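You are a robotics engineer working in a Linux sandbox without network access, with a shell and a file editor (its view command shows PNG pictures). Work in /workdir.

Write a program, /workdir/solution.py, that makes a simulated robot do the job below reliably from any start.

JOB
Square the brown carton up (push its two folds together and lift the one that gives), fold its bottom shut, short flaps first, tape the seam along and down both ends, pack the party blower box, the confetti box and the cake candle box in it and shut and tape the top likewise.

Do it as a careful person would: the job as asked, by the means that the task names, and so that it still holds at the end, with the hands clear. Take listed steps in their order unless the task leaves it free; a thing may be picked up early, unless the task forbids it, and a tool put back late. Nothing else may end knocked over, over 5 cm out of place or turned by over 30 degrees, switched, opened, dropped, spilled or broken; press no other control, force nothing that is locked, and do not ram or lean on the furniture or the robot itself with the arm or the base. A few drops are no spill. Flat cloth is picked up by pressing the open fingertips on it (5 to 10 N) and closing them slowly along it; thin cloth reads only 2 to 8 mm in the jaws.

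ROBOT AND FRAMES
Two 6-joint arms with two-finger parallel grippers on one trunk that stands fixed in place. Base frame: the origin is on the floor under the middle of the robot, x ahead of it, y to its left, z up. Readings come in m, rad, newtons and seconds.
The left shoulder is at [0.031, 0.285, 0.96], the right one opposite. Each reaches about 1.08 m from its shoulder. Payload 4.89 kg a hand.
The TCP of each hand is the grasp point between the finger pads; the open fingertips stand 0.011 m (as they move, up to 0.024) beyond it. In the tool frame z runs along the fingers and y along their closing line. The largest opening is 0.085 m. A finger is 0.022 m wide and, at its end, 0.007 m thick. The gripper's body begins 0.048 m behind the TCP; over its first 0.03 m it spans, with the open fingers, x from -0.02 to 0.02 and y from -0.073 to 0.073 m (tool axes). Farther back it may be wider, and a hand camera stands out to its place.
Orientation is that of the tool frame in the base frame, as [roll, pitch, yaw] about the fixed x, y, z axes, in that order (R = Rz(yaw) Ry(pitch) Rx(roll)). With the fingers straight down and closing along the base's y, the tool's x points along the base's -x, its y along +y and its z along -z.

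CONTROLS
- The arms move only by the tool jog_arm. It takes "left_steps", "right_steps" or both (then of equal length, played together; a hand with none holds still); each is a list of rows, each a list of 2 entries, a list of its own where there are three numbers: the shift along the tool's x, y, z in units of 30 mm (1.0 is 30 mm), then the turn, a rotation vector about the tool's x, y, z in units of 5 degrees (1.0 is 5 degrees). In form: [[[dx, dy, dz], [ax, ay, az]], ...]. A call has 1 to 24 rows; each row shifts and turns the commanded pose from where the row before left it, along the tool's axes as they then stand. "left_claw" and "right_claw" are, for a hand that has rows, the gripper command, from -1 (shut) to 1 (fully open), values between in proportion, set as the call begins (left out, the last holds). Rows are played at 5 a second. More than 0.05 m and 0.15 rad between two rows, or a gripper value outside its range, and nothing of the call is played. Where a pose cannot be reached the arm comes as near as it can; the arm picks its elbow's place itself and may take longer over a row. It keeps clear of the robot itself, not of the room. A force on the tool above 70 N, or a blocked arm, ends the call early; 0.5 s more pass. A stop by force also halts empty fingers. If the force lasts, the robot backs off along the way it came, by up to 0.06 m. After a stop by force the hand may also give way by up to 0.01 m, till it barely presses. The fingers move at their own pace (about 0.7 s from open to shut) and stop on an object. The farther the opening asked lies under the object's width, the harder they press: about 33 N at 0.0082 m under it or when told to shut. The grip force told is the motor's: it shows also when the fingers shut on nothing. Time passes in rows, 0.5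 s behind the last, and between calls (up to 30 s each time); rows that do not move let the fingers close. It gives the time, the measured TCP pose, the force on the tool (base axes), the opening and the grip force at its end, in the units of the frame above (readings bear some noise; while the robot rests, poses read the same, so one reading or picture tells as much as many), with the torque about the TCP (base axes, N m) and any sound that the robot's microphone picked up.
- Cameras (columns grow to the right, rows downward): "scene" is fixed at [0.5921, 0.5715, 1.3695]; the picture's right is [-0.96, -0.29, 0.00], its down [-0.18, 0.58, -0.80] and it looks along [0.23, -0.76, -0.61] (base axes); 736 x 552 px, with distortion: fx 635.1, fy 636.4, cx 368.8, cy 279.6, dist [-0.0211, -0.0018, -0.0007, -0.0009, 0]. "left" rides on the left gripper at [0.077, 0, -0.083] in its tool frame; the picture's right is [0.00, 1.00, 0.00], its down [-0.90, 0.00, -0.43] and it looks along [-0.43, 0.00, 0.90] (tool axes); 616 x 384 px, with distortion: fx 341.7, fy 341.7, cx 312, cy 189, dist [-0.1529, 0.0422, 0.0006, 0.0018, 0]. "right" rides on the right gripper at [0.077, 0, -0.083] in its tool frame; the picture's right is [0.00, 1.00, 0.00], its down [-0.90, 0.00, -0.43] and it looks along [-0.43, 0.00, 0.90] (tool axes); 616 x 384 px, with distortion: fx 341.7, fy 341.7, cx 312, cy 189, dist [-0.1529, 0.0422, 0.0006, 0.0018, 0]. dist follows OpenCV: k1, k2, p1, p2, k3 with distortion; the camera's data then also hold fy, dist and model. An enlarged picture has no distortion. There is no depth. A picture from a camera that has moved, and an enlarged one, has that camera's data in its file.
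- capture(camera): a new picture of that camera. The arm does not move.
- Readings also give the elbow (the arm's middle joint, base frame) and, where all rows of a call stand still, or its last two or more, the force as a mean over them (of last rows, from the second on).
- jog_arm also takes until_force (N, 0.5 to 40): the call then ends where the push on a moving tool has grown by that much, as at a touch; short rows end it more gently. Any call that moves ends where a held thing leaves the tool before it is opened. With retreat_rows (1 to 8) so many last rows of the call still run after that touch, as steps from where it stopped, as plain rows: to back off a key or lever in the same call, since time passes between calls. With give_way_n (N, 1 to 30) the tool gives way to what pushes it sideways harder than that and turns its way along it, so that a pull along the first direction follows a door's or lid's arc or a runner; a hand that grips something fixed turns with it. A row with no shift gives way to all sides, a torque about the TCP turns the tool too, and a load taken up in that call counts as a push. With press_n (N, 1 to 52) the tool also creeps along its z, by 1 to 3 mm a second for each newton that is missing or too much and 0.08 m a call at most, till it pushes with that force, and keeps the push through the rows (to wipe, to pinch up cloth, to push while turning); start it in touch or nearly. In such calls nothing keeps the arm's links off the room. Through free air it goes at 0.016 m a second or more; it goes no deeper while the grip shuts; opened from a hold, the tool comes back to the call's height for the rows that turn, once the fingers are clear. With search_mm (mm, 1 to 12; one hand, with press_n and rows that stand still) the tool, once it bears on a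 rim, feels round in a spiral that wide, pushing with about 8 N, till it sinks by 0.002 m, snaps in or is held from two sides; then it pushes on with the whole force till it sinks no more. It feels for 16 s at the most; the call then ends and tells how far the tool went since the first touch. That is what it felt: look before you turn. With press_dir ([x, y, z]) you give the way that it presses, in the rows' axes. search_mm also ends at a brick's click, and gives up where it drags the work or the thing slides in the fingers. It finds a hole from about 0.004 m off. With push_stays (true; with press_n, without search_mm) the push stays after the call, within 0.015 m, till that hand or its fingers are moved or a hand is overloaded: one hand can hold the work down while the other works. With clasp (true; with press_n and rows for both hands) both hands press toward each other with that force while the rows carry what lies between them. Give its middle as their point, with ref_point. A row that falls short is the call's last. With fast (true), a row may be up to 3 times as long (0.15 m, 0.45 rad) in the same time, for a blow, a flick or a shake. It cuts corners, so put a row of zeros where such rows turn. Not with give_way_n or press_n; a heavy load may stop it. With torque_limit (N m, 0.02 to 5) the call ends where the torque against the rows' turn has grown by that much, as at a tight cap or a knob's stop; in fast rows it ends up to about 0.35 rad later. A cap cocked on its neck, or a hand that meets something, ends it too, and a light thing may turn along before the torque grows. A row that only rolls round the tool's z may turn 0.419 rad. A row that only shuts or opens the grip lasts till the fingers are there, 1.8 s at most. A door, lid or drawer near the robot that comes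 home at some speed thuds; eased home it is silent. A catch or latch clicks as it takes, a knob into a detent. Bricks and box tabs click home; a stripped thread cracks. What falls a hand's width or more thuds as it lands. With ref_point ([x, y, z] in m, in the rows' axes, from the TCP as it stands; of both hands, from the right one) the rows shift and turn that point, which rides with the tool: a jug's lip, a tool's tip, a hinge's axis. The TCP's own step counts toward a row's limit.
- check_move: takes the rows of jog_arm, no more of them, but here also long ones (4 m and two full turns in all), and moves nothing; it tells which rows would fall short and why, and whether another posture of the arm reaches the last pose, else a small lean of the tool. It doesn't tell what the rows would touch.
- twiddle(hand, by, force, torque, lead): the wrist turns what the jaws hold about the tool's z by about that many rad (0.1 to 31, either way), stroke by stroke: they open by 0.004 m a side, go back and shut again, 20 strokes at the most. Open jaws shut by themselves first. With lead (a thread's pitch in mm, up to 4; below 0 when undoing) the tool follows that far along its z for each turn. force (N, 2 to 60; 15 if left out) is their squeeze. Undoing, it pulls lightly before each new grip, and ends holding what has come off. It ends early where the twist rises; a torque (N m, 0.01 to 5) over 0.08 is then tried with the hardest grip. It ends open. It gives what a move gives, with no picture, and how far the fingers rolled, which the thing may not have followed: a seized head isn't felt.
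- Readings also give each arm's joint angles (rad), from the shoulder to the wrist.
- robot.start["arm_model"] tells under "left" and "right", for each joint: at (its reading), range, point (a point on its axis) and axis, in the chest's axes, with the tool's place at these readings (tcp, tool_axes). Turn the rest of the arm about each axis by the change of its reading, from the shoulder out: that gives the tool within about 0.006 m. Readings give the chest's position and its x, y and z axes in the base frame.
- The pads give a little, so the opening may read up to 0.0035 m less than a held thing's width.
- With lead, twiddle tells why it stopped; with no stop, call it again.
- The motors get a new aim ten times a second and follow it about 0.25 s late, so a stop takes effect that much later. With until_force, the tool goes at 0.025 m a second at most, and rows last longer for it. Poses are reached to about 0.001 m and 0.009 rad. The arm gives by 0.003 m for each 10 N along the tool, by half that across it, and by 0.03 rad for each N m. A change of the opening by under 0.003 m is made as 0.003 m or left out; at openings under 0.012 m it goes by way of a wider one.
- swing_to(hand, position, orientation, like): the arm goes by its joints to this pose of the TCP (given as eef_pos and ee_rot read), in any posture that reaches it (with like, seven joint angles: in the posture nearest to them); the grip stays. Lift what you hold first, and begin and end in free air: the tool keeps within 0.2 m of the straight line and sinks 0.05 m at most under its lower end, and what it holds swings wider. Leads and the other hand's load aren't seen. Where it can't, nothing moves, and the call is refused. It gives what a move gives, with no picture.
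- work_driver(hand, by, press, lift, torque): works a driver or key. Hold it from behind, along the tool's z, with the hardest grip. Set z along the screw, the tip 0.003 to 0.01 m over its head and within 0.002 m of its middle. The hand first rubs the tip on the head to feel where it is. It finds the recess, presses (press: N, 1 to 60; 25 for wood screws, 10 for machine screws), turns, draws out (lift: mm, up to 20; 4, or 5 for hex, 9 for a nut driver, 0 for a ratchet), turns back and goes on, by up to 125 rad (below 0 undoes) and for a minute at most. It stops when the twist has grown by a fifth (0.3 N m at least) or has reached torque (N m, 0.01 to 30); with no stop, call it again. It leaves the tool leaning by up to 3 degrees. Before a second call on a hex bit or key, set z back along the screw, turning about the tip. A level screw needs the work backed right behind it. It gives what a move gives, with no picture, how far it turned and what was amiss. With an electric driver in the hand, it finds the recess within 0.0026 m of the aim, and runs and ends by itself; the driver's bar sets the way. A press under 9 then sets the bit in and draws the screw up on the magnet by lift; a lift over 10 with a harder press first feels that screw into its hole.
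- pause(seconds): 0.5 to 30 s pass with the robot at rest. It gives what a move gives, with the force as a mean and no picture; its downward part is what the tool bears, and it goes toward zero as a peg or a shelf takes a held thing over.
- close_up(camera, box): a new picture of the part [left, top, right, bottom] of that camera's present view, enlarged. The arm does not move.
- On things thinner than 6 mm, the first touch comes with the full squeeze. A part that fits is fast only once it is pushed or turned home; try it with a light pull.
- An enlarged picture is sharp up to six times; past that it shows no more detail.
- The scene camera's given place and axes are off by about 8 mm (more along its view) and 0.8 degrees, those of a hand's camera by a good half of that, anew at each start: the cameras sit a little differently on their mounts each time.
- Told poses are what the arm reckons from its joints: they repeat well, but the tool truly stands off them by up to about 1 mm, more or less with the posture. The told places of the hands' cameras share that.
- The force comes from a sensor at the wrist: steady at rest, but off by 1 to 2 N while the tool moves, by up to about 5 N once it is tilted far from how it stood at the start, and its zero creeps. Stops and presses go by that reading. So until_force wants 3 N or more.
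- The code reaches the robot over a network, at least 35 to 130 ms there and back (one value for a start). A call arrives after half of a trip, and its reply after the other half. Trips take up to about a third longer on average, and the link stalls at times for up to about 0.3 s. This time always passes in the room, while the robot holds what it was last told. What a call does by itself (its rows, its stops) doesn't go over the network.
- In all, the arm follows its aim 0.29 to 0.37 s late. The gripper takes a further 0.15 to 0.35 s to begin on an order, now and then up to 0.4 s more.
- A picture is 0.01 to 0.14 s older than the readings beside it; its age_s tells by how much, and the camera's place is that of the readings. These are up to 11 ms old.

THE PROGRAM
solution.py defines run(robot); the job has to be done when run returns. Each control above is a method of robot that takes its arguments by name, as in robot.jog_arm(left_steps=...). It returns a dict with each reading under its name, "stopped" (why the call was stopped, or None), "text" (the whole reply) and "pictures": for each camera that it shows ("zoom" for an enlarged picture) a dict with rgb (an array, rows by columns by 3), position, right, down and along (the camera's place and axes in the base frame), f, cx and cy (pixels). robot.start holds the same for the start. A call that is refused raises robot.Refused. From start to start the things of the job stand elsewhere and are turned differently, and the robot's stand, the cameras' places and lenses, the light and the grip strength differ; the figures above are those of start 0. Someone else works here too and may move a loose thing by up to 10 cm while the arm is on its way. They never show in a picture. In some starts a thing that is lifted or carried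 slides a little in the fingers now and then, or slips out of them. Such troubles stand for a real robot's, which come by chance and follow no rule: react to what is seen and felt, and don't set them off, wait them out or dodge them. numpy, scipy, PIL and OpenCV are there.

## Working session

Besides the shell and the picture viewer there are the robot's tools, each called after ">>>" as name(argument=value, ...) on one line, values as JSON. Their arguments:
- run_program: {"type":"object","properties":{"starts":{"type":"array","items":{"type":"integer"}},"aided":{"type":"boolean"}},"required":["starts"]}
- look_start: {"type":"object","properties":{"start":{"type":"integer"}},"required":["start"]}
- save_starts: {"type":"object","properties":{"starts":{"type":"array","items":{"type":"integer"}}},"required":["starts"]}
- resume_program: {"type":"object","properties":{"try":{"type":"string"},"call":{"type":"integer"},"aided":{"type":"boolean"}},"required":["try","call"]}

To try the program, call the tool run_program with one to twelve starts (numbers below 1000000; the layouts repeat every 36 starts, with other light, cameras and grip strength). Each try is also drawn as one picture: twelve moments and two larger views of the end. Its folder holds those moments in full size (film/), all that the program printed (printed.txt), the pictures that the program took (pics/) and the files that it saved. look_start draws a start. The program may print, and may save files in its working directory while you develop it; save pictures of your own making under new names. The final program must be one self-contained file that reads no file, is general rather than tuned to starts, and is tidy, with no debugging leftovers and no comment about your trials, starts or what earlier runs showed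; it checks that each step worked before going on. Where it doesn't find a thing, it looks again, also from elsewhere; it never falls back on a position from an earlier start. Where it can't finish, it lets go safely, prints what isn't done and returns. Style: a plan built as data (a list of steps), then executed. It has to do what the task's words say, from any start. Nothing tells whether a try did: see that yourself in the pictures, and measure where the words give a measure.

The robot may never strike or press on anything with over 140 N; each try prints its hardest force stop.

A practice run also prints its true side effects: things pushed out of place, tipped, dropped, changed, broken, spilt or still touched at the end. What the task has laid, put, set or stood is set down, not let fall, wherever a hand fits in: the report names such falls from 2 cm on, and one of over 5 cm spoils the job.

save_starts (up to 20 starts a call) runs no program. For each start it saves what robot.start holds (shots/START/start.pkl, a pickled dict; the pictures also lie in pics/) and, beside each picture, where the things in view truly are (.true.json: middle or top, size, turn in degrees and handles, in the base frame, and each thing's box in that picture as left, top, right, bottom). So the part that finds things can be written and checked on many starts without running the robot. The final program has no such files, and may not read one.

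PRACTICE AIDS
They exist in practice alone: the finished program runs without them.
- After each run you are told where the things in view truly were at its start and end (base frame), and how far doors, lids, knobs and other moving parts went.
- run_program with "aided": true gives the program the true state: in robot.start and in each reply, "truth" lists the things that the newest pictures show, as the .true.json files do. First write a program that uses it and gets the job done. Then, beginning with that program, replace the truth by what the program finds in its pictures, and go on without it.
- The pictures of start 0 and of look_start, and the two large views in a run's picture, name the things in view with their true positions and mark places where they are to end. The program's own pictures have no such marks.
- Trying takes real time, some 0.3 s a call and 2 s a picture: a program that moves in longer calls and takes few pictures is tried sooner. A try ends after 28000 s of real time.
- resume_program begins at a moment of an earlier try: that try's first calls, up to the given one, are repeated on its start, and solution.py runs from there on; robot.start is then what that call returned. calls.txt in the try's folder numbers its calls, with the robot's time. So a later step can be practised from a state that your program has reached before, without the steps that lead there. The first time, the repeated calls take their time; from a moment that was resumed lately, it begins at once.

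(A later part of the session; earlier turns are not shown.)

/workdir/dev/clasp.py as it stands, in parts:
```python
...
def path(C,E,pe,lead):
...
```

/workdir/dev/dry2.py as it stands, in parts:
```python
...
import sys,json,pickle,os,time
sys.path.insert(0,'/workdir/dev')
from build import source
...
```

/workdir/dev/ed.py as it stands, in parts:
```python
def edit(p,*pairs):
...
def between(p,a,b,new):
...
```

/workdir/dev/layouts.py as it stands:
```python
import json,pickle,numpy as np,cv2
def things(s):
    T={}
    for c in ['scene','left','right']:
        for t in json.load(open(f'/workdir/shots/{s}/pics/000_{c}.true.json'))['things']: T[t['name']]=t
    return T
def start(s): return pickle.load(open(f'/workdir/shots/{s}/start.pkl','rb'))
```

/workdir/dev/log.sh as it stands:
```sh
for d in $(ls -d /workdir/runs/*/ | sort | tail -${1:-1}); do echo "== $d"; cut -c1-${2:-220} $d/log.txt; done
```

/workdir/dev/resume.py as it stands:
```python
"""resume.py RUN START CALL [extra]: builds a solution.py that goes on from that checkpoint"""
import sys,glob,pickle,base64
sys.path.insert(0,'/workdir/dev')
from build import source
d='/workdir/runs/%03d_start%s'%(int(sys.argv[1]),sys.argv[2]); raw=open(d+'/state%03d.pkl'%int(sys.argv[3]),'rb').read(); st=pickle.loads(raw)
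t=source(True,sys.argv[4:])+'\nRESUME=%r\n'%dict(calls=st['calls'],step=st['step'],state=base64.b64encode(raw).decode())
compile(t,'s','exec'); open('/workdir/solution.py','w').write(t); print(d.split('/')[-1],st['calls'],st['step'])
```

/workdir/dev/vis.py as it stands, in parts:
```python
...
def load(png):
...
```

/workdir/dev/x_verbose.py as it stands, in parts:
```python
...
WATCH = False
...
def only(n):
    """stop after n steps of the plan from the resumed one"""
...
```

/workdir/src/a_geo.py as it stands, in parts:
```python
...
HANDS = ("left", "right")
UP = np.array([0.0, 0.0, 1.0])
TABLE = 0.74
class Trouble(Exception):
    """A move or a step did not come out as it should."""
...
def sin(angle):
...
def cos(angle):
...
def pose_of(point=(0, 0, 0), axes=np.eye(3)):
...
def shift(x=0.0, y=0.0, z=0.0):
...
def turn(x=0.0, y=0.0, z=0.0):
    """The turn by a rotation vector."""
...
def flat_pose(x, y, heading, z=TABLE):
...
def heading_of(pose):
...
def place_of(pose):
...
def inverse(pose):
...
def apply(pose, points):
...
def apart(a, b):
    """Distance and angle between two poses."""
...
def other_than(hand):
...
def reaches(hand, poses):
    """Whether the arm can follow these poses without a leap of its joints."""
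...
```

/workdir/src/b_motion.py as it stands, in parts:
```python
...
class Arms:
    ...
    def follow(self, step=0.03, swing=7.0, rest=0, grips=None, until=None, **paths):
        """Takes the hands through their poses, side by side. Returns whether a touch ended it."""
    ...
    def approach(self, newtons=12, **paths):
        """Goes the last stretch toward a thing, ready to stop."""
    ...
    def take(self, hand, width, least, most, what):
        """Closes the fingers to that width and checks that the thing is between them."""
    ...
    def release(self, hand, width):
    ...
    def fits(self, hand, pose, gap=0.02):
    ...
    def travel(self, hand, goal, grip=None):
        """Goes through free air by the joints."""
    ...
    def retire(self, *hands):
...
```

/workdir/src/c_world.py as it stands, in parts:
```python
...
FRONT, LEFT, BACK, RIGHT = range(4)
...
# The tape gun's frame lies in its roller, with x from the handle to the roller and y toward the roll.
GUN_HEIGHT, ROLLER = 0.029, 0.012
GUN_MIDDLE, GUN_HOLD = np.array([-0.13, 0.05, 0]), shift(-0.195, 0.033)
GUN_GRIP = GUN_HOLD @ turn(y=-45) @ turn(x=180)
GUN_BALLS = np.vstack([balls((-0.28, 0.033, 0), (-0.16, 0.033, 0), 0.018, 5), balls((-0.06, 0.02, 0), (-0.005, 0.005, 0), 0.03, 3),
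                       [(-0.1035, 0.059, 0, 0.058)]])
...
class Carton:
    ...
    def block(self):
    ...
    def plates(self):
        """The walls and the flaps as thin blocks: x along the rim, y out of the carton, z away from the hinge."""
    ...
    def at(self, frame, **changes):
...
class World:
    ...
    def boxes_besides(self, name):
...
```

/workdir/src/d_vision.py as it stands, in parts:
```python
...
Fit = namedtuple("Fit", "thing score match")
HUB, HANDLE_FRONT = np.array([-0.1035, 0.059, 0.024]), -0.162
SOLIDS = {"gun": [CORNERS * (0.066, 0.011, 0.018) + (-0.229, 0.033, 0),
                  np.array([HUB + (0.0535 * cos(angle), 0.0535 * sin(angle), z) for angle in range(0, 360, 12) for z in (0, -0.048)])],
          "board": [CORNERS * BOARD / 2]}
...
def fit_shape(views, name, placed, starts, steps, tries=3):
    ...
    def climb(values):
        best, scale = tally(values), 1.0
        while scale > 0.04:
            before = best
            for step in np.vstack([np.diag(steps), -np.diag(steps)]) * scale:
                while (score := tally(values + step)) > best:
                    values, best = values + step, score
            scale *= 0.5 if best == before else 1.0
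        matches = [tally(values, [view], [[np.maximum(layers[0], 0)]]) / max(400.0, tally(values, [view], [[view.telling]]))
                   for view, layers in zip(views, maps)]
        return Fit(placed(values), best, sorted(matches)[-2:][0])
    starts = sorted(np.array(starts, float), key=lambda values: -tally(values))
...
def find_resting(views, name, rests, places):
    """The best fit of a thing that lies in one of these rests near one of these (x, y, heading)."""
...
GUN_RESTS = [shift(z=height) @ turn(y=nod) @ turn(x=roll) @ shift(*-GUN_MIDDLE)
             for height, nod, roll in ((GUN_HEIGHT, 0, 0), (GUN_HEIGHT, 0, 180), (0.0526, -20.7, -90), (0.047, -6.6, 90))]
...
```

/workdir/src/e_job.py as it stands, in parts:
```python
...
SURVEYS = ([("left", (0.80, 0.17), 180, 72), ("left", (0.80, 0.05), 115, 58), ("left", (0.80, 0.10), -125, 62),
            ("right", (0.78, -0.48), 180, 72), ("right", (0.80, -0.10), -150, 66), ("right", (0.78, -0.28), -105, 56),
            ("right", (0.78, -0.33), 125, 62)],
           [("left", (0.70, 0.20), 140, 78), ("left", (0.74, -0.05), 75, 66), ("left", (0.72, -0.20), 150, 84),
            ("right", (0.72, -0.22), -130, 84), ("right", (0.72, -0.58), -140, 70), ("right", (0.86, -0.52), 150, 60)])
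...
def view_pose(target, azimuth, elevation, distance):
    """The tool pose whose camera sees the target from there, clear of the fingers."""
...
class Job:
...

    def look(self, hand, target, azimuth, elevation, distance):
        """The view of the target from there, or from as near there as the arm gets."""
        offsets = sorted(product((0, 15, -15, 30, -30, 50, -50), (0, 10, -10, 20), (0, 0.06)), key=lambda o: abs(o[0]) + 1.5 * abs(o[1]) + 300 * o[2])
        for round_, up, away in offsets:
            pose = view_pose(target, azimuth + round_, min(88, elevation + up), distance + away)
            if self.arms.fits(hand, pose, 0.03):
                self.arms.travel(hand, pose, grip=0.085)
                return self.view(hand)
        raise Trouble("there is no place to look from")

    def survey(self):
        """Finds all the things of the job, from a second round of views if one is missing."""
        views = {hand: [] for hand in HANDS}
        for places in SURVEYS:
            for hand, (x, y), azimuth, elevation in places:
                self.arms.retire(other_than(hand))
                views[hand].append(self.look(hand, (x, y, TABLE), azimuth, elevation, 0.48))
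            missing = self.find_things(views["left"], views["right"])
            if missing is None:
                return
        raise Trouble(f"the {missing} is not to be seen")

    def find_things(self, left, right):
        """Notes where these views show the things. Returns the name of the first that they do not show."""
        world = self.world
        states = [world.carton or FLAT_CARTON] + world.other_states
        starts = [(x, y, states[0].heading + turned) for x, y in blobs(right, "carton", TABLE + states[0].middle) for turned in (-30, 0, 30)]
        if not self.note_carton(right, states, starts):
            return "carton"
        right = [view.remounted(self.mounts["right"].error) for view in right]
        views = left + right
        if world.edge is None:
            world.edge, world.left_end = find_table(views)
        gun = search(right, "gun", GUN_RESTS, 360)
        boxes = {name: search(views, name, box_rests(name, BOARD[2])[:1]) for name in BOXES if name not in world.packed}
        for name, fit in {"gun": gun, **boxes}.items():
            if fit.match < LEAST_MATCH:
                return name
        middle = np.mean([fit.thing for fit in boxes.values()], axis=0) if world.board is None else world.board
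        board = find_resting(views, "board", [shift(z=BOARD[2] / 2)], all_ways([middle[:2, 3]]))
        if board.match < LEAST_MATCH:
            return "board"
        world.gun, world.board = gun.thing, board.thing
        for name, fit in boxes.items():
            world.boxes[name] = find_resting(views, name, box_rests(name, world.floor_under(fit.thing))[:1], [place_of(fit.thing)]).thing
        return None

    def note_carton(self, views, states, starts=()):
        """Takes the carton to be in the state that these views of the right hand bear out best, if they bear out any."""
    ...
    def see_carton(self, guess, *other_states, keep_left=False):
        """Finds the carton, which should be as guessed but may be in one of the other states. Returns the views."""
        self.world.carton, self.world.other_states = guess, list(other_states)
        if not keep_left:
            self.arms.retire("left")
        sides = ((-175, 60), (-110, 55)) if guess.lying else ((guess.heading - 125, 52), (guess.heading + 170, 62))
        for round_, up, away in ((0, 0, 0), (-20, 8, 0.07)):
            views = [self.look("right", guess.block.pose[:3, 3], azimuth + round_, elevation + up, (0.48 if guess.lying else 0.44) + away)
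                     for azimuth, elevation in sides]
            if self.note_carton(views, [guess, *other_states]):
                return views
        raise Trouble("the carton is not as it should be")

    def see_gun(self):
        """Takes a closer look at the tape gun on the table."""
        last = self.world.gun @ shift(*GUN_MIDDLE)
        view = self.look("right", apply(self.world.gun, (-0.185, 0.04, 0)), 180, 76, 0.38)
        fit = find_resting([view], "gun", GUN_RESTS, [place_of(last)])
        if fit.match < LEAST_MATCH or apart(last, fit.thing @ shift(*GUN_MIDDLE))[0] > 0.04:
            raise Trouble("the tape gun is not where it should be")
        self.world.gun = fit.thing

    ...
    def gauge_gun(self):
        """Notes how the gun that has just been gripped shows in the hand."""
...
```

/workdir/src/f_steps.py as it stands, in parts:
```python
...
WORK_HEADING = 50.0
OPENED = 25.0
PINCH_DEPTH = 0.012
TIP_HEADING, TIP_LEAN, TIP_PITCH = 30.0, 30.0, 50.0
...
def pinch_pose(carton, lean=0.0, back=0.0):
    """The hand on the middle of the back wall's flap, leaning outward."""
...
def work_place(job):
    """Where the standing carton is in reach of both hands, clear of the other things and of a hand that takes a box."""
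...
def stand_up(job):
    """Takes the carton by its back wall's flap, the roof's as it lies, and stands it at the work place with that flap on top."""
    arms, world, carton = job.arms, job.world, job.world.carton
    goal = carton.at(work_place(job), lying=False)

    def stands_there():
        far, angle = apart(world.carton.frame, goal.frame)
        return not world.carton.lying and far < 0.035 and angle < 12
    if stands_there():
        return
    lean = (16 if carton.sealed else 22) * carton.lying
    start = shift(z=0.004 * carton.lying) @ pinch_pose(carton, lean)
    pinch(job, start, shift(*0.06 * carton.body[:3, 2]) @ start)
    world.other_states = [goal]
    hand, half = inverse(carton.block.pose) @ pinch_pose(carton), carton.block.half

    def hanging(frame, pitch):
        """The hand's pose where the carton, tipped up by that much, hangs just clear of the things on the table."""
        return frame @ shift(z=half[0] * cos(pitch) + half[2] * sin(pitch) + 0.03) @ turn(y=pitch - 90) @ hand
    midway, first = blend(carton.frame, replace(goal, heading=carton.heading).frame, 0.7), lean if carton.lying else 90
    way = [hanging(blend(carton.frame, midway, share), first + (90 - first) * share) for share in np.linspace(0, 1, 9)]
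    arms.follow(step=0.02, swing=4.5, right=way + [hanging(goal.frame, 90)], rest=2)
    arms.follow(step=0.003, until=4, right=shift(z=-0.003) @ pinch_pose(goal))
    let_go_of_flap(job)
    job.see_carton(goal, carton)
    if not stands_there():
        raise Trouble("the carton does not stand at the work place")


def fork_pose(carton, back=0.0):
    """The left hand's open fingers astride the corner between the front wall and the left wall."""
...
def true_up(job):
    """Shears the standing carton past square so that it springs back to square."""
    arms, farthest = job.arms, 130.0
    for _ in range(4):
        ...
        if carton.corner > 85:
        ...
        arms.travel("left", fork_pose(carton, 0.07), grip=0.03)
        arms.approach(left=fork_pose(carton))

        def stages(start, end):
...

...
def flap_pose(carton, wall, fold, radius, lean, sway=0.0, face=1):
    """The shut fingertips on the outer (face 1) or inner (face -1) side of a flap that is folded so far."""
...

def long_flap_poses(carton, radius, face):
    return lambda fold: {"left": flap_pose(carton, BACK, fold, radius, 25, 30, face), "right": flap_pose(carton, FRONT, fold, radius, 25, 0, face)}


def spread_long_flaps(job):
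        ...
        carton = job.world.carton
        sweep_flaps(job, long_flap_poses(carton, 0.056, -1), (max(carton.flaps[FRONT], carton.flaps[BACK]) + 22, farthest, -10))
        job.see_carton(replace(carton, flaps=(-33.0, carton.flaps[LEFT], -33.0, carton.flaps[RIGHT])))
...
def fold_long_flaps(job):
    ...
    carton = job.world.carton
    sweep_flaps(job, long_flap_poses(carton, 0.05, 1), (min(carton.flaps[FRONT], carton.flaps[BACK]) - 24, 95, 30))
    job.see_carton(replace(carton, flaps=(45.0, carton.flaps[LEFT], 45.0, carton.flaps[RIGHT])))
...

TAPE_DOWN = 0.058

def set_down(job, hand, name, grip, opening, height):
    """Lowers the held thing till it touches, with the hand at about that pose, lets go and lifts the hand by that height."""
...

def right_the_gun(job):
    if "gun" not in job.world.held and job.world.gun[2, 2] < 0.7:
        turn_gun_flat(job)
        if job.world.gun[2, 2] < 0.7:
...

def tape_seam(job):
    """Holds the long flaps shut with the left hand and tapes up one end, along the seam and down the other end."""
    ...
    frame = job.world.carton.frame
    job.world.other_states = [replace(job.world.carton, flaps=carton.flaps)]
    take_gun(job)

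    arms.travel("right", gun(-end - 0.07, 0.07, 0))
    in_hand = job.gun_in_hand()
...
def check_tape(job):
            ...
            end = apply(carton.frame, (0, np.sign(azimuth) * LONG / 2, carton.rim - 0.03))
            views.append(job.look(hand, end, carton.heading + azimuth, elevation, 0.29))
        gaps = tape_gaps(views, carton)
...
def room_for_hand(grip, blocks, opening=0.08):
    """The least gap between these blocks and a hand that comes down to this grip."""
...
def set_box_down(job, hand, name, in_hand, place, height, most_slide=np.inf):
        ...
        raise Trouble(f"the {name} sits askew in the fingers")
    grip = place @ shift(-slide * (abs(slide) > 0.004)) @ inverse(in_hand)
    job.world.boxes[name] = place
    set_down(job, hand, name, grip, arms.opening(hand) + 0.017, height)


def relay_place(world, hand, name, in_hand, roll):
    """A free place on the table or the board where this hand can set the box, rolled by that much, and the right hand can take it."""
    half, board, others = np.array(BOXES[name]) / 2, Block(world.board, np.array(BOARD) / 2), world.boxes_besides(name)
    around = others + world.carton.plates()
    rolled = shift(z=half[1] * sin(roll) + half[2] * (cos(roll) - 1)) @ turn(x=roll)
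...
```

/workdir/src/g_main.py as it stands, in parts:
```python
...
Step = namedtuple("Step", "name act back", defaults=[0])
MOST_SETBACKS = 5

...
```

```bash
cd /workdir; export OMP_NUM_THREADS=1 OPENBLAS_NUM_THREADS=1; cp -r src /workdir/dev/src_052; cat > /tmp/e.py <<'E'
import sys; sys.path.insert(0,'/workdir/dev')
from ed import *
J='/workdir/src/e_job.py'; F='/workdir/src/f_steps.py'; G='/workdir/src/g_main.py'; C='/workdir/src/c_world.py'
between(J,'    def look(','    def find_things','''    def look(self, hand, target, azimuth, elevation, distance):
        """A list with the view of the target from there, or from as near there as the arm gets; empty if it gets nowhere near."""
        offsets = sorted(product((0, 15, -15, 30, -30, 50, -50), (0, 10, -10, 20), (0, 0.06)), key=lambda o: abs(o[0]) + 1.5 * abs(o[1]) + 300 * o[2])
        for round_, up, away in offsets:
            pose = view_pose(target, azimuth + round_, min(88, elevation + up), distance + away)
            if self.arms.fits(hand, pose, 0.03):
                self.arms.travel(hand, pose, grip=0.085)
                return [self.view(hand)]
        return []

    def survey(self):
        """Finds all the things of the job, from a second round of views if one is missing."""
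        views = {hand: [] for hand in HANDS}
        for places in SURVEYS:
            for hand, (x, y), azimuth, elevation in places:
                self.arms.retire(other_than(hand))
                views[hand] += self.look(hand, (x, y, TABLE), azimuth, elevation, 0.48)
            missing = self.find_things(views["left"], views["right"])
            if missing is None:
                return
        raise Trouble(f"the {missing} is not to be seen")

''')
edit(J,('''            views = [self.look("right", guess.block.pose[:3, 3], azimuth + round_, elevation + up, (0.48 if guess.lying else 0.44) + away)
                     for azimuth, elevation in sides]
            if self.note_carton(''','''            views = [view for azimuth, elevation in sides
                     for view in self.look("right", guess.block.pose[:3, 3], azimuth + round_, elevation + up, (0.48 if guess.lying else 0.44) + away)]
            if views and self.note_carton('''),
('''        view = self.look("right", apply(self.world.gun, (-0.185, 0.04, 0)), 180, 76, 0.38)
        fit = find_resting([view], "gun", GUN_RESTS, [place_of(last)])
''','''        views = self.look("right", apply(self.world.gun, (-0.185, 0.04, 0)), 180, 76, 0.38)
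        fit = find_resting(views, "gun", GUN_RESTS, [place_of(last)])
'''))
edit('/workdir/src/d_vision.py',('return Fit(placed(values), best, sorted(matches)[-2:][0])','return Fit(placed(values), best, min(sorted(matches)[-2:], default=0.0))'))
edit(F,('views.append(job.look(hand, end, carton.heading + azimuth, elevation, 0.29))','views += job.look(hand, end, carton.heading + azimuth, elevation, 0.29)'),
('''    goal = carton.at(work_place(job), lying=False)
''','''    goal = carton.at(work_place(job), lying=False, corner=max(carton.corner, STOOD_CORNER))
'''),
('OPENED = 25.0\n','OPENED, STOOD_CORNER = 25.0, 53.0\n'),
('right=way + [hanging(goal.frame, 90)], rest=2','right=way + [shift(z=0.03) @ pinch_pose(goal)], rest=2'),
('''        arms.approach(left=fork_pose(carton))
''','''        arms.approach(left=fork_pose(carton, 0.008))
'''),
('''def long_flap_poses(carton, radius, face):
    return lambda fold: {"left": flap_pose(carton, BACK, fold, radius, 25, 30, face), "right": flap_pose(carton, FRONT, fold, radius, 25, 0, face)}
''','''def long_flap_poses(carton, radius, lean, face):
    return lambda fold: {"left": flap_pose(carton, BACK, fold, radius, lean, lean + 5, face),
                         "right": flap_pose(carton, FRONT, fold, radius, lean, 0, face)}
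'''),
('long_flap_poses(carton, 0.056, -1)','long_flap_poses(carton, 0.06, 20, -1)'),
('long_flap_poses(carton, 0.05, 1)','long_flap_poses(carton, 0.05, 25, 1)'),
('''    grip = place @ shift(-slide * (abs(slide) > 0.004)) @ inverse(in_hand)
    job.world.boxes[name] = place
    set_down(job, hand, name, grip, arms.opening(hand) + 0.017, height)
''','''    grip = place @ shift(-slide * (abs(slide) > 0.004)) @ inverse(in_hand)
    job.world.boxes[name] = place
    arms.follow(**{hand: shift(z=height) @ grip})
    arms.approach(8, **{hand: shift(z=0.02) @ grip})
    arms.follow(step=0.003, until=4, **{hand: shift(z=-0.005) @ grip})
    arms.release(hand, arms.opening(hand) + 0.017)
    job.world.held.discard(name)
    arms.follow(step=0.02, **{hand: shift(z=height) @ grip})
'''),
('''    right_the_gun(job)
    arms, carton = job.arms, job.world.carton
''','''    if job.world.gun_home is not None:
        ready_gun(job)
    arms, carton = job.arms, job.world.carton
'''),
('''    job.world.other_states = [replace(job.world.carton, flaps=carton.flaps)]
    take_gun(job)
''','''    job.world.other_states = [replace(job.world.carton, flaps=carton.flaps)]
    job.see_gun()
    take_gun(job)
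'''))
between(F,'TAPE_DOWN = 0.058','def tape_seam','''TAPE_DOWN, GUN_LIFT = 0.058, 0.14


def gets_down_to(job, grip, height):
    """Whether the right hand can come down to this grip from that height."""
    world = job.world
    things = world.carton.plates() + world.boxes_besides(None)
    return reaches("right", [shift(z=share * height) @ grip for share in (1, 0.5, 0)]) and room_for_hand(grip, things) > 0


def working_grip(job):
    """The grip to tape with, twisted a little where the arm's reach needs that, or None if the gun does not lie ready for it."""
    gun = job.world.gun
    nominal = gun @ GUN_GRIP
    grips = (shift(*nominal[:3, 3]) @ turn(z=twist) @ pose_of(axes=nominal[:3, :3]) for twist in sorted(range(-14, 15), key=abs))
    return next((grip for grip in grips if gets_down_to(job, grip, GUN_LIFT)), None) if gun[2, 2] > 0.7 else None


def grip_gun(job, grip, in_gun, widths, height, place):
    """Grips the gun, so that the hand has that pose in the gun's frame, to be set down at that place."""
    arms, world = job.arms, job.world
    opening = min(0.085, widths[1] + 0.032)
    arms.travel("right", shift(z=height) @ grip, grip=opening)
    arms.follow(right=shift(z=0.07) @ grip)
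    arms.approach(right=grip)
    arms.take("right", 0, *widths, "the tape gun")
    world.held.add("gun")
    arms.load["right"] = np.column_stack([apply(inverse(in_gun), GUN_BALLS[:, :3]), GUN_BALLS[:, 3]])

    def put_down():
        arms.travel("right", shift(z=height) @ place @ in_gun)
        if not arms.follow(step=0.005, until=10, right=shift(z=0.015) @ place @ in_gun):
            arms.follow(step=0.003, until=5, right=shift(z=-0.01) @ place @ in_gun)
        arms.release("right", opening)
        world.held.discard("gun")
        world.gun = world.gun_home
        drawn = arms.aimed["right"] @ shift(z=-0.04)
        arms.follow(step=0.015, right=[drawn, shift(z=0.06) @ drawn])
    job.put_down = put_down


def take_gun(job):
    world, grip = job.world, working_grip(job)
    if grip is None:
        raise Trouble("the tape gun does not lie ready")
    if world.gun_home is None:
        world.gun_home = grip @ inverse(GUN_GRIP)
    grip_gun(job, grip, GUN_GRIP, (0.019, 0.028), GUN_LIFT, world.gun_home)
    job.gauge_gun()
    job.arms.follow(step=0.02, right=shift(z=GUN_LIFT) @ grip)


def fetch_gun(job):
    """Brings a fallen gun back to its place. One that stands on its edge is taken by its roll, and leant over till it settles on its side."""
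    gun, place, height = job.world.gun, job.world.gun_home, 0.08
    if gun[2, 2] < -0.7:
        raise Trouble("the tape gun lies upside down")
    point, widths, tilts = apply(gun, GUN_HOLD[:3, 3]), (0.019, 0.028), (30, 15, 0, -15)
    if gun[2, 2] < 0.7:
        point, widths, tilts = apply(gun, (-0.112, HUB[1], 0)) + 0.036 * UP, (0.044, 0.062), (0, 15, -15, 30, -30)
        edge, lean = (-ROLLER, 40) if gun[2, 1] > 0 else (HUB[1] + ROLL, -40)
        place = place @ shift(0, edge, -GUN_HEIGHT) @ turn(x=lean) @ shift(0, -edge, GUN_HEIGHT)
    level = flat_pose(*point[:2], heading_of(gun), point[2])
    for sway, tilt, spin in product((0, 12, -12), tilts, (0, 180)):
        hand = turn(y=-tilt) @ turn(x=180) @ turn(z=spin)
        grip, in_gun = level @ turn(x=sway) @ hand, inverse(gun) @ level @ hand
        if gets_down_to(job, grip, height) and gets_down_to(job, place @ in_gun, height):
            grip_gun(job, grip, in_gun, widths, height, place)
            job.arms.follow(step=0.02, right=shift(z=height) @ grip)
            job.put_down()
            return
    raise Trouble("the tape gun is out of reach")


def ready_gun(job):
    """Sees to it that the gun lies ready to be taken."""
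    for _ in range(3):
        job.see_gun()
        if working_grip(job) is not None:
            return
        fetch_gun(job)
    raise Trouble("the tape gun does not come to lie ready")


def put_gun_back(job):
    world = job.world
    for _ in range(3):
        if "gun" in world.held:
            job.put_down()
        ready_gun(job)
        far, angle = apart(world.gun @ shift(*GUN_MIDDLE), world.gun_home @ shift(*GUN_MIDDLE))
        if far < 0.02 and angle < 10:
            world.gun_home = None
            return
        take_gun(job)
    raise Trouble("the tape gun does not come to lie in its place")


''')
edit(C,('GUN_HEIGHT, ROLLER = 0.029, 0.012','GUN_HEIGHT, ROLLER, ROLL = 0.029, 0.012, 0.0535'))
edit('/workdir/src/d_vision.py',('(0.0535 * cos(angle), 0.0535 * sin(angle), z)','(ROLL * cos(angle), ROLL * sin(angle), z)'))
edit(G,('MOST_SETBACKS = 5','MOST_SETBACKS = 8'))
E
python3 /tmp/e.py; python3 dev/build.py aid; cat dev/dry2.py | head -90
```

```text
1885 lines
"""dry2.py [starts]: runs the plan on a kinematic stand-in and reports clearances per step"""
import sys,json,pickle,os,time
sys.path.insert(0,'/workdir/dev')
from build import source
from layouts import things,start
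exec(compile(source(notes=True),'solution','exec'))
A=open('/workdir/dev/aid.py').read(); exec(A[A.index('def show'):A.index('RESUME = None')])
EDGE=json.load(open('/workdir/dev/edges.json'))
MORE=json.load(open('/workdir/dev/more.json')) if os.path.exists('/workdir/dev/more.json') else {}
class Fake:
    class Refused(Exception): pass
    def __init__(s,S):
        st=start(S); s.cmd={h:pose_of(st[h+'_eef_pos'],Rotation.from_euler('xyz',st[h+'_ee_rot']).as_matrix()) for h in HANDS}
        s.q={h:joints_for(h,s.cmd[h]) for h in HANDS}; s.w=dict(left=.085,right=.085); s.t=0; s.calls=0; s.pics=0; s.worst={}; s.tag=''; s.start=s.read()
    def read(s):
        d=dict(time=s.t,stopped=None,text='')
        for h in HANDS:
            q=s.q[h]; d.update({h+'_eef_pos':s.cmd[h][:3,3],h+'_ee_rot':Rotation.from_matrix(s.cmd[h][:3,:3]).as_euler('xyz'),h+'_wrist_force':[0,0,0],h+'_grip_width':s.w[h],h+'_joint angles':[q[0],q[1],0,*q[2:]]})
        return d
    def note(s,k,v):
        w=s.worst.setdefault(s.tag,{}); w[k]=min(w.get(k,9),v)
    def check(s,moved):
        X={}; W=s.job.world
        for h in HANDS:
            if h in moved:
                q=joints_for(h,s.cmd[h]); H=h[0]
                if q is None: s.note(H+'ik',-1); s.worst[s.tag][H+'ik@']=-s.calls; continue
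                s.note(H+'jump',0.6-np.abs(q-s.q[h]).max()); s.q[h]=q; s.note(H+'elb',q[2])
        for h in HANDS:
            C=np.vstack([gripper_balls(s.w[h]),s.job.arms.load[h]]); X[h]=B=arm_balls(h,s.q[h],C); H=h[0]
            if h not in moved: continue
            n=len(B)-len(s.job.arms.load[h]); fingers=np.zeros(len(B),bool); fingers[n-9:n-6]=fingers[n-3:]=True
            O=W.obstacles(); D=lambda b,m=slice(None):(distance_to(b,B[m,:3])-B[m,3]).min()
            s.note(H+'tab',D(O[0],~fingers)); s.note(H+'far',D(O[1])); s.note(H+'stand',D(O[2],slice(7,None)))
            s.note(H+'own',gap_of_balls(B[:17],B[26:]))
            for b in W.left_things(): s.note(H+'things',D(b,~fingers if 'pack' in s.tag else slice(None)))
            for b in W.right_things(): s.note(H+'gun',D(b,~fingers if 'tape' in s.tag else slice(None)))
        s.note('arms',gap_of_balls(X['left'],X['right']))
    def jog_arm(s,**k):
        rows={h:k[h+'_steps'] for h in HANDS if k.get(h+'_steps')}; s.calls+=1
        for h in rows:
            if k.get(h+'_claw') is not None: s.w[h]=0.0425*(k[h+'_claw']+1)
            if k.get(h+'_claw')==-1 and not np.abs(rows[h]).max()>1e-6: s.w[h]=0.023 if 'tape' in s.tag else 0.0035
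            if 0.04<s.w[h]<0.049 and k.get(h+'_claw') is not None and 'pack' in s.tag: s.w[h]+=0.002
        N=len(next(iter(rows.values())))
        for i in range(N):
            for h in rows:
                d,r=rows[h][i]; assert np.linalg.norm(d)*.03<=.05 and np.radians(np.linalg.norm(r)*5)<=.15
                s.cmd[h]=s.cmd[h]@shift(*np.array(d)*.03)@turn(*np.array(r)*5)
            s.t+=.2
            if i%2==0 or i==N-1: s.check(rows)
        s.t+=.7
        return s.read()
    def check_move(s,**k): s.checks=getattr(s,'checks',0)+1; return dict(text='')
    def capture(s,camera): s.pics+=1; return dict(pictures={camera:{}})
    LIM=dict(ik=0,jump=-0.5,elb=0.35,tab=0.008,stand=0.03,own=0.01,arms=0.025)
    def report(s):
        return ['%s: %s'%(t,', '.join(b)) for t,w in s.worst.items() for _ in [w.pop('arms') if 'tape' in t and w['arms']>0 else 0] for b in [['%s %.3f'%(k,v) for k,v in w.items() if v<s.LIM.get(k if k=='arms' else k[1:],0.006)]] if b]
def dry_push(s,newtons,within,give=0.0004,zero=None,**ways):
    s.follow(**{h:shift(*w*within*0.5)@s.aimed[h] for h,w in ways.items()})
Arms.push=dry_push
def layout(S):
    T=things(S); T.update(MORE.get(str(S),{})); return T
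class V:
    def remounted(s,e): return s
def box_slide(*a): return 0
def tape_gaps(*a): return []
class Job(Job):
    def __init__(s,robot): super().__init__(robot); robot.job=s
    def note(s,text): s.robot.tag=text
    def view(s,hand): s.robot.pics+=1; return V()
    def find_things(s,left,right):
        w=s.world; T=layout(s.robot.S); b=T['party blower box']
        if w.carton: return
        c=T.get('brown carton',dict(centre=[.85,-.2],yaw=-90)); f=flat_pose(*c['centre'][:2],c['yaw']+90)@shift(y=-SHORT/2)
        w.carton=Carton(f[0,3],f[1,3],heading_of(f)); w.edge=EDGE[str(s.robot.S)]
        w.gun=true_gun(T.get('red tape gun',dict(centre=[w.edge+.21,f[1,3]-.33],yaw=0)))
        w.board=true_pose(T.get('order board',dict(centre=[*b['centre'][:2],.745],yaw=b['yaw']+2))); w.boxes={n:true_pose(T[n]) for n in BOXES}; w.left_end=corners_of(Block(w.board,np.array(BOARD)/2))[:,1].max()-0.005
    def note_carton(s,views,states,starts=()): s.world.other_states=[]; return True
    def see_gun(s): s.look("right", apply(s.world.gun, (-0.185, 0.04, 0)), 180, 76, 0.38)
    def see_box(s,hand,name): s.view(hand)
    def gauge_gun(s): s.view('right')
    def gun_in_hand(s): s.view('right'); return inverse(GUN_GRIP)
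_rake=rake
def rake(job,name):
    pull=rake_way(job.world,name)[2]; _rake(job,name); job.world.boxes[name]=shift(*pull)@job.world.boxes[name]
def one(S):
    r=Fake(S); r.S=S; t=time.time(); out=[]
    globals()['print']=lambda *a:'is packed' in a[0] or out.append(' '.join(map(str,a))[:110])
    run(r); c=r.job.world.carton
```

```bash
cd /workdir; export OMP_NUM_THREADS=1 OPENBLAS_NUM_THREADS=1; tail -8 dev/dry2.py; (time python3 dev/dry2.py) 2>&1 | cut -c1-250 | tail -48
```

```text
    return '%2d t=%.0f chk %d calls %d pics %d cpu %.0f C(%.2f %.2f) '%(S,r.t,getattr(r,'checks',0),r.calls,r.pics,time.time()-t,c.x,c.y)+' | '.join(r.report()+out)
if __name__=='__main__':
    from multiprocessing import Pool
    for a in sys.argv[1:]:
        if '=' in a: exec(a)
    import builtins
    with Pool(2) as P:
        for l in P.imap(one,[int(a) for a in sys.argv[1:] if '=' not in a] or range(36)): builtins.print(l,flush=True)
 0 t=759 chk 7 calls 260 pics 64 cpu 4 C(0.72 -0.20) 
 1 t=824 chk 5 calls 290 pics 68 cpu 6 C(0.70 -0.20) 
 2 t=798 chk 7 calls 276 pics 66 cpu 5 C(0.72 -0.20) 
 3 t=827 chk 7 calls 290 pics 68 cpu 5 C(0.70 -0.20) 
 4 t=822 chk 5 calls 290 pics 68 cpu 6 C(0.70 -0.20) 
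 5 t=877 chk 5 calls 310 pics 70 cpu 6 C(0.78 -0.20) 
 6 t=758 chk 9 calls 259 pics 64 cpu 4 C(0.70 -0.20) pack the party blower box: relb 0.346
 7 t=755 chk 9 calls 259 pics 64 cpu 4 C(0.70 -0.25) stand it up, bottom on top: rstand 0.026
 8 t=845 chk 7 calls 295 pics 68 cpu 5 C(0.78 -0.23) check the top's tape: relb 0.280
 9 t=760 chk 7 calls 259 pics 64 cpu 4 C(0.70 -0.25) 
10 t=784 chk 7 calls 265 pics 64 cpu 4 C(0.70 -0.20) 
11 t=783 chk 7 calls 265 pics 64 cpu 4 C(0.70 -0.20) 
12 t=816 chk 5 calls 290 pics 68 cpu 5 C(0.70 -0.20) 
13 t=829 chk 5 calls 291 pics 68 cpu 6 C(0.70 -0.20) 
14 t=754 chk 7 calls 259 pics 64 cpu 4 C(0.70 -0.20) 
15 t=936 chk 5 calls 326 pics 77 cpu 6 C(0.78 -0.20) pack the party blower box: relb 0.328
16 t=788 chk 5 calls 274 pics 66 cpu 5 C(0.70 -0.20) 
17 t=866 chk 5 calls 305 pics 70 cpu 8 C(0.70 -0.20) 
18 t=766 chk 7 calls 263 pics 64 cpu 4 C(0.72 -0.20) 
19 t=828 chk 5 calls 291 pics 68 cpu 6 C(0.70 -0.20) 
20 t=756 chk 7 calls 261 pics 64 cpu 4 C(0.70 -0.20) 
21 t=763 chk 7 calls 260 pics 64 cpu 4 C(0.70 -0.20) 
22 t=794 chk 7 calls 275 pics 66 cpu 5 C(0.72 -0.20) pack the cake candle box: relb 0.310
23 t=834 chk 7 calls 290 pics 68 cpu 5 C(0.72 -0.20) 
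24 t=839 chk 7 calls 290 pics 68 cpu 5 C(0.70 -0.20) 
25 t=755 chk 8 calls 259 pics 64 cpu 4 C(0.70 -0.22) 
26 t=792 chk 7 calls 276 pics 66 cpu 5 C(0.70 -0.20) 
27 t=817 chk 5 calls 279 pics 66 cpu 5 C(0.70 -0.20) 
28 t=792 chk 7 calls 274 pics 66 cpu 5 C(0.70 -0.20) 
29 t=829 chk 7 calls 284 pics 71 cpu 5 C(0.78 -0.20) pack the confetti box: relb 0.260
30 t=837 chk 5 calls 294 pics 68 cpu 5 C(0.72 -0.20) 
31 t=757 chk 8 calls 259 pics 64 cpu 4 C(0.70 -0.23) 
32 t=763 chk 8 calls 259 pics 64 cpu 4 C(0.70 -0.23) 
33 t=857 chk 5 calls 304 pics 70 cpu 8 C(0.72 -0.20) pack the party blower box: relb 0.340 | pack the cake candle box: relb 0.243
34 t=820 chk 5 calls 291 pics 68 cpu 5 C(0.72 -0.20) square the carton up: rgun 0.000
35 t=760 chk 8 calls 261 pics 64 cpu 4 C(0.70 -0.24) stand it up, bottom on top: rstand 0.028

real	1m32.978s
user	2m58.762s
sys	0m1.852s
```

```bash
cd /workdir; cat > /tmp/x.py <<'E'
RESUME_STEP="put the tape gun back after the bottom"; only(1); MOST_SETBACKS=1
E
python3 dev/resume.py 52 1031 220 dev/x_verbose.py /tmp/x.py
```

```text
052_start1031 220 put the tape gun back after the bottom
```

>>> resume_program(try="052_start1031", call=220, aided=true)

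```text
start 1031: the program ran to its end; ended at 561 s after 18 calls; force stops 0; side effects: none; picture: runs/054_start1031/film.png
truly, at the start (base frame, m): brown carton middle [0.84, -0.214, 0.742], turned -98.0 degrees; party blower box middle [0.847, 0.102, 0.768], turned 126.0 degrees; brown carton inside top [0.796, -0.208, 0.818], turned -98.0 degrees; confetti box middle [0.771, 0.044, 0.767], turned 130.0 degrees; cake candle box middle [0.922, 0.159, 0.763], turned 126.0 degrees; brown carton back bottom flap middle [0.731, -0.35, 0.751], turned to 0.0 degrees (shut 90.0, open 0.0); brown carton right bottom flap middle [0.73, -0.386, 0.744], turned to -0.0 degrees (shut 90.0, open 0.0); brown carton front bottom flap middle [0.752, -0.202, 0.742], turned to 0.0 degrees (shut 90.0, open 0.0); brown carton left bottom flap middle [0.761, -0.168, 0.748], turned to 0.0 degrees (shut 90.0, open 0.0); brown carton back wall middle [0.819, -0.363, 0.751], turned to 178.0 degrees (shut 90.0, open 0.0); brown carton left wall middle [0.845, -0.18, 0.748], turned to 2.0 degrees (shut 90.0, open 0.0); brown carton back top flap middle [0.907, -0.375, 0.751], turned to 0.0 degrees (shut 90.0, open 0.0)
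truly, at the end (base frame, m): brown carton middle [0.677, -0.28, 0.866], turned -40.0 degrees; party blower box middle [0.847, 0.102, 0.768], turned 126.0 degrees; brown carton inside top [0.727, -0.221, 0.911], turned -40.0 degrees; confetti box middle [0.771, 0.044, 0.767], turned 130.0 degrees; cake candle box middle [0.922, 0.159, 0.763], turned 126.0 degrees; red tape gun middle [0.862, -0.598, 0.769], turned 6.0 degrees; brown carton right wall middle [0.814, -0.294, 0.866], turned to 88.8 degrees (shut 90.0, open 0.0); brown carton right bottom flap middle [0.785, -0.269, 0.912], turned to 92.3 degrees (shut 90.0, open 0.0); brown carton front bottom flap middle [0.702, -0.251, 0.917], turned to 90.4 degrees (shut 90.0, open 0.0); brown carton right top flap middle [0.813, -0.294, 0.782], turned to 0.7 degrees (shut 90.0, open 0.0); brown carton back bottom flap middle [0.754, -0.194, 0.917], turned to 90.4 degrees (shut 90.0, open 0.0); brown carton front top flap middle [0.678, -0.279, 0.778], turned to 1.2 degrees (shut 90.0, open 0.0)
truly, parts that move: brown carton back bottom flap turns from 90 (shut) to 0 (open) degrees: 0 at the start, -9.5 to 90.4 on the way, 90.4 at the end; brown carton right bottom flap turns from 90 (shut) to 0 (open) degrees: -0 at the start, -0 to 172 on the way, 92.3 at the end; brown carton front bottom flap turns from 90 (shut) to 0 (open) degrees: 0 at the start, -0.4 to 90.4 on the way, 90.4 at the end; brown carton left bottom flap turns from 90 (shut) to 0 (open) degrees: 0 at the start, 0 to 158.7 on the way, 91 at the end; brown carton back wall turns from 90 (shut) to 0 (open) degrees: 178 at the start, 45 to 178 on the way, 91.2 at the end; brown carton left wall turns from 90 (shut) to 0 (open) degrees: 2 at the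 start, 2 to 135 on the way, 88.8 at the end; brown carton back top flap turns from 90 (shut) to 0 (open) degrees: 0 at the start, -0.1 to 1.6 on the way, 1.5 at the end; brown carton left top flap turns from 90 (shut) to 0 (open) degrees: 0 at the start, -1 to 0 on the way, -0.9 at the end
The carton is packed and taped.
```

```bash
cd /workdir; bash dev/log.sh 1 200
```

```text
== /workdir/runs/054_start1031/
# put the tape gun back after the bottom t=510 call 221
     222 travel:383 r [ 0.4  0.7 -0.1] [ 1. -0. -0.] 0.0851  
  gun [  2.7  48.2 -16.7   1. ] tilt 90 up 0.0 match 0.85
     224 travel:383 r [0.  0.1 0.5] [-0.  0.  0.] 0.0851  
     225 grip_gun:1325 r [-0.3 -0.3  0.9] [ 0. -0.  0.] 0.0851  
     226 approach:289 r [-0.2  0.4  0.6] [0. 0. 0.] 0.0851  
     227 grip:296 r [-0.1  0.3  0.5] [ 0.  0. -0.] 0.0507  
   take the tape gun 0.0507 36.2 [-0.3  0.1  0.5]
     228 fetch_gun:1370 r [-0.4 -0.  -4.7] [ 0. -0.  0.] 0.0507  
     229 travel:383 r [ 0.2  1.  -4.2] [ 1. -1.  0.] 0.0507  
     230 travel:383 r [ 1.3  0.7 -4.5] [-1. -1.  0.] 0.0507  
     231 travel:383 r [ 1.2  1.2 -4.3] [-1.  1.  0.] 0.0507  
     232 put_down:1333 r [ 1.5  1.1 -3.9] [-1.  0.  1.] 0.0507  
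     233 put_down:1334 r [ 0.9  0.9 -0.1] [-3.  2.  5.] 0.0507  
     234 grip:296 r [ 2.6  1.1 -0.4] [-2. -0.  1.] 0.0851  
     235 put_down:1339 r [ 1.6  1.  -0.5] [-3. -0.  1.] 0.0851  
     236 travel:383 r [ 1.1  0.8 -0.5] [ 1. -2. -0.] 0.0851  
     237 travel:383 r [ 0.1  0.5 -0.2] [ 0. -0.  0.] 0.0851  
  gun [ 0.4 -3.6  0.  -0.8]  match 0.84
The carton is packed and taped.
```

```bash
cd /workdir; ls runs | tail -3; grep -n "def fetch_gun\|def ready_gun\|MOST_SETBACKS =" src/*.py; cat > /tmp/x.py <<'E'
RESUME_STEP="tape the top"; only(1); MOST_SETBACKS=0; WATCH=True
E
awk '/^# tape the top/{p=1} p' runs/052_start1020/log.txt | grep -v "survey\|carton (" | cut -c1-170; ls runs/052_start1020 | grep state | tr '\n' ' '
```

```text
052_start1031
053_start1013
054_start1031
src/f_steps.py:308:def fetch_gun(job):
src/f_steps.py:330:def ready_gun(job):
src/g_main.py:7:MOST_SETBACKS = 8
# tape the top t=905 call 363
  gun [ 3.3 -1.3  0.   0.2]  match 0.87
   take the tape gun's handle 0.0229 25.4 [ 0.8 -1.7  3.5]
  gauge front -2.7
   gun slid [-2.   0.   1.1] 0.2 deg miss 0.15
Setback while trying to tape the top: a push met nothing.
   gun slid [-174.6    0.   235.7] -91.0 deg miss 2.12
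# tape the top t=1092 call 450
  gun [4.4 1.8 0.  1. ]  match 0.87
   take the tape gun's handle 0.022 26.5 [ 1.4 -0.7  3.5]
Setback while trying to tape the top: the tape gun's handle is not gripped at the right place.
   gun slid [ 0.7  0.  -3.3] 1.1 deg miss 0.30
# tape the top t=1205 call 499
  gun [2.5 0.9 0.  0.9]  match 0.86
   take the tape gun's handle 0.022 25.3 [ 1.9 -1.2  4.1]
  gauge front -4.7
   gun slid [-1.9  0.  -2.2] 1.3 deg miss 0.19
# put the tape gun back after the top t=1344 call 565
   gun slid [-23.1   0.   72.7] -24.2 deg miss 0.62
  gun [4.3 2.5 0.  1. ]  match 0.87
# check the top's tape t=1371 call 575
   gaps ['stretch 1 of the seam', 'stretch 2 of the seam', 'stretch 3 of the seam', 'stretch 4 of the seam', 'stretch 5 of the seam', 'the left end']
   gaps ['stretch 1 of the seam', 'stretch 2 of the seam', 'stretch 3 of the seam', 'stretch 4 of the seam', 'stretch 5 of the seam', 'the left end']
Setback while trying to check the top's tape: no tape shows on stretch 1 of the seam, stretch 2 of the seam, stretch 3 of the seam, stretch 4 of the seam, stretch 5 of th
# tape the top t=1447 call 609
  gun [ 2.8 -0.   0.   0.5]  match 0.86
   take the tape gun's handle 0.0223 25.8 [ 0.6 -0.1  0.7]
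  gauge front -4.5
   gun slid [-1.9  0.   0.8] 0.2 deg miss 0.17
# put the tape gun back after the top t=1573 call 665
   gun slid [ 0.9 -0.  -9.9] 1.9 deg miss 0.19
  gun [ 3.5 -0.3  0.   0.2]  match 0.87
# check the top's tape t=1600 call 675
# take the hands away t=1622 call 684
The carton is packed and taped.
state018.pkl state033.pkl state054.pkl state066.pkl state086.pkl state098.pkl state109.pkl state163.pkl state174.pkl state183.pkl state200.pkl state212.pkl state223.pkl state250.pkl state286.pkl state304.pkl state340.pkl state352.pkl state363.pkl state450.pkl state499.pkl state565.pkl state575.pkl state609.pkl state665.pkl state675.pkl state684.pkl 
```

View /workdir/runs/054_start1031/film.png

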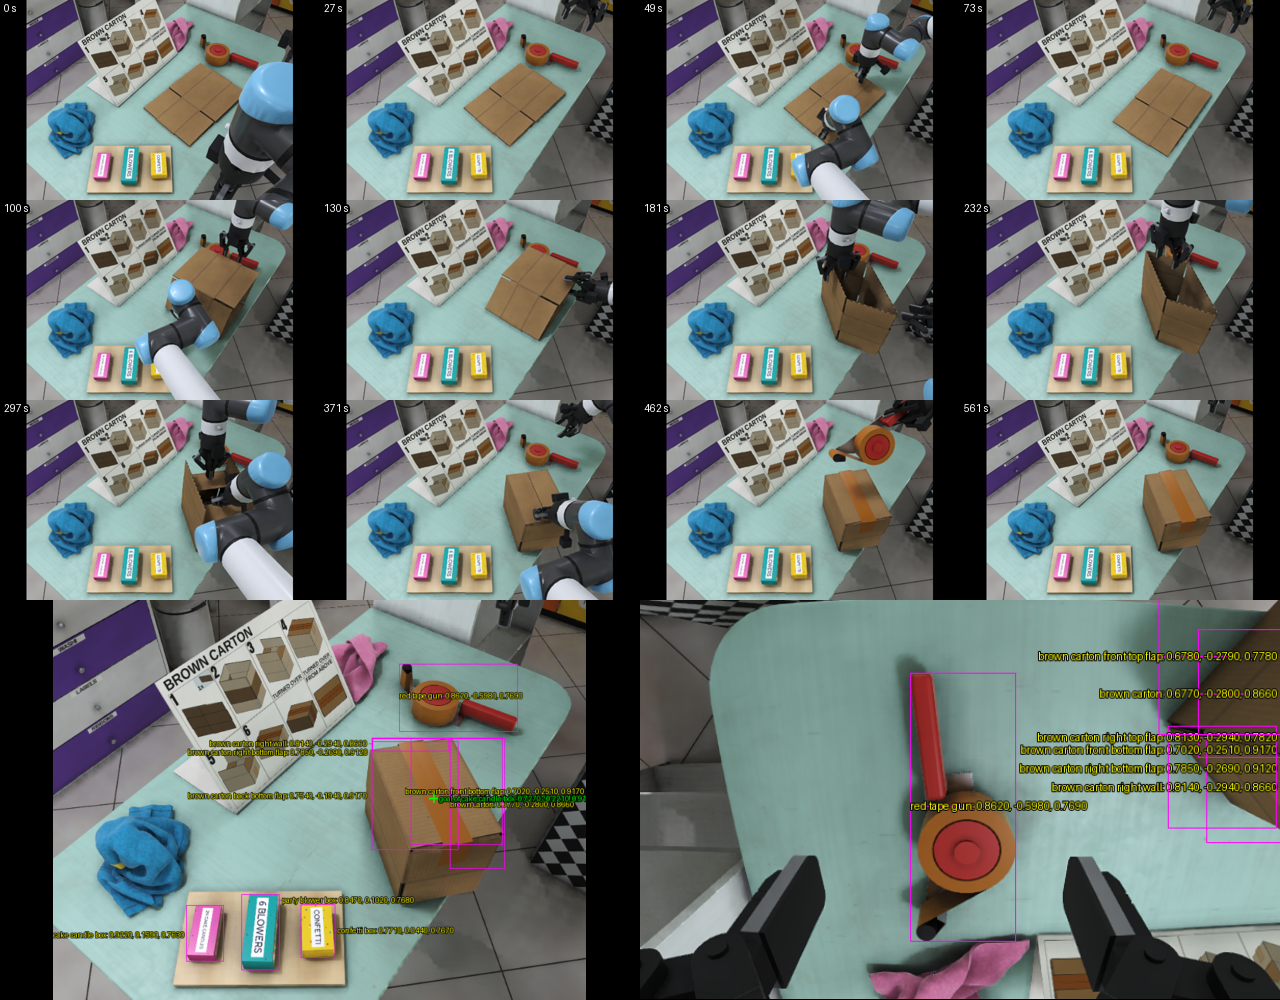

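```bash
cd /workdir; python3 dev/resume.py 52 1020 363 dev/x_verbose.py /tmp/x.py
```

```text
052_start1020 363 tape the top
```

>>> resume_program(try="052_start1020", call=363, aided=true)

```text
start 1020: the program ran to its end; ended at 1029 s after 79 calls; force stops 0; side effects: parcel gun is still touched; picture: runs/055_start1020/film.png
truly, at the start (base frame, m): brown carton middle [0.826, -0.127, 0.742], turned -89.0 degrees; party blower box middle [0.788, 0.166, 0.768], turned 136.0 degrees; brown carton inside top [0.781, -0.128, 0.818], turned -89.0 degrees; confetti box middle [0.724, 0.096, 0.767], turned 140.0 degrees; cake candle box middle [0.852, 0.236, 0.763], turned 136.0 degrees; brown carton back bottom flap middle [0.74, -0.279, 0.751], turned to 0.0 degrees (shut 90.0, open 0.0); brown carton back wall middle [0.829, -0.277, 0.751], turned to 178.0 degrees (shut 90.0, open 0.0); brown carton front bottom flap middle [0.737, -0.129, 0.742], turned to 0.0 degrees (shut 90.0, open 0.0); order board middle [0.788, 0.166, 0.745], turned 138.0 degrees; brown carton left bottom flap middle [0.74, -0.094, 0.748], turned to 0.0 degrees (shut 90.0, open 0.0); brown carton left wall middle [0.825, -0.092, 0.748], turned to 2.0 degrees (shut 90.0, open 0.0); brown carton back top flap middle [0.918, -0.275, 0.751], turned to 0.0 degrees (shut 90.0, open 0.0); brown carton front top flap middle [0.914, -0.125, 0.742], turned to 0.0 degrees (shut 90.0, open 0.0); red tape gun middle [0.833, -0.56, 0.769], turned -25.0 degrees; brown carton left top flap middle [0.91, -0.09, 0.748], turned to 0.0 degrees (shut 90.0, open 0.0)
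truly, at the end (base frame, m): brown carton middle [0.756, -0.133, 0.792], turned -40.0 degrees; party blower box middle [0.708, -0.195, 0.761], turned -130.0 degrees; confetti box middle [0.709, -0.194, 0.795], turned -130.0 degrees; cake candle box middle [0.709, -0.193, 0.823], turned -129.0 degrees; red tape gun middle [0.522, -0.037, 1.043], turned -45.0 degrees; brown carton left top flap middle [0.652, -0.145, 0.839], turned to 90.0 degrees (shut 90.0, open 0.0); brown carton left wall middle [0.622, -0.121, 0.792], turned to 89.1 degrees (shut 90.0, open 0.0); brown carton front top flap middle [0.732, -0.162, 0.843], turned to 90.3 degrees (shut 90.0, open 0.0); brown carton back top flap middle [0.684, -0.223, 0.843], turned to 90.3 degrees (shut 90.0, open 0.0); brown carton left bottom flap middle [0.652, -0.145, 0.745], turned to 89.7 degrees (shut 90.0, open 0.0); brown carton front bottom flap middle [0.732, -0.162, 0.742], turned to 90.0 degrees (shut 90.0, open 0.0)
truly, parts that move: brown carton back bottom flap turns from 90 (shut) to 0 (open) degrees: 0 at the start, -9.3 to 90.5 on the way, 90 at the end; brown carton back wall turns from 90 (shut) to 0 (open) degrees: 178 at the start, 45 to 178 on the way, 90.9 at the end; brown carton front bottom flap turns from 90 (shut) to 0 (open) degrees: 0 at the start, 0 to 90.6 on the way, 90 at the end; brown carton left bottom flap turns from 90 (shut) to 0 (open) degrees: 0 at the start, 0 to 159.6 on the way, 89.7 at the end; brown carton left wall turns from 90 (shut) to 0 (open) degrees: 2 at the start, 2 to 135 on the way, 89.1 at the end; brown carton back top flap turns from 90 (shut) to 0 (open) degrees: 0 at the start, -66.5 to 90.3 on the way, 90.3 at the end; brown carton front top flap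 turns from 90 (shut) to 0 (open) degrees: 0 at the start, -55.2 to 90.3 on the way, 90.3 at the end; brown carton left top flap turns from 90 (shut) to 0 (open) degrees: 0 at the start, -0.9 to 161.4 on the way, 90 at the end
The carton is packed and taped.
```

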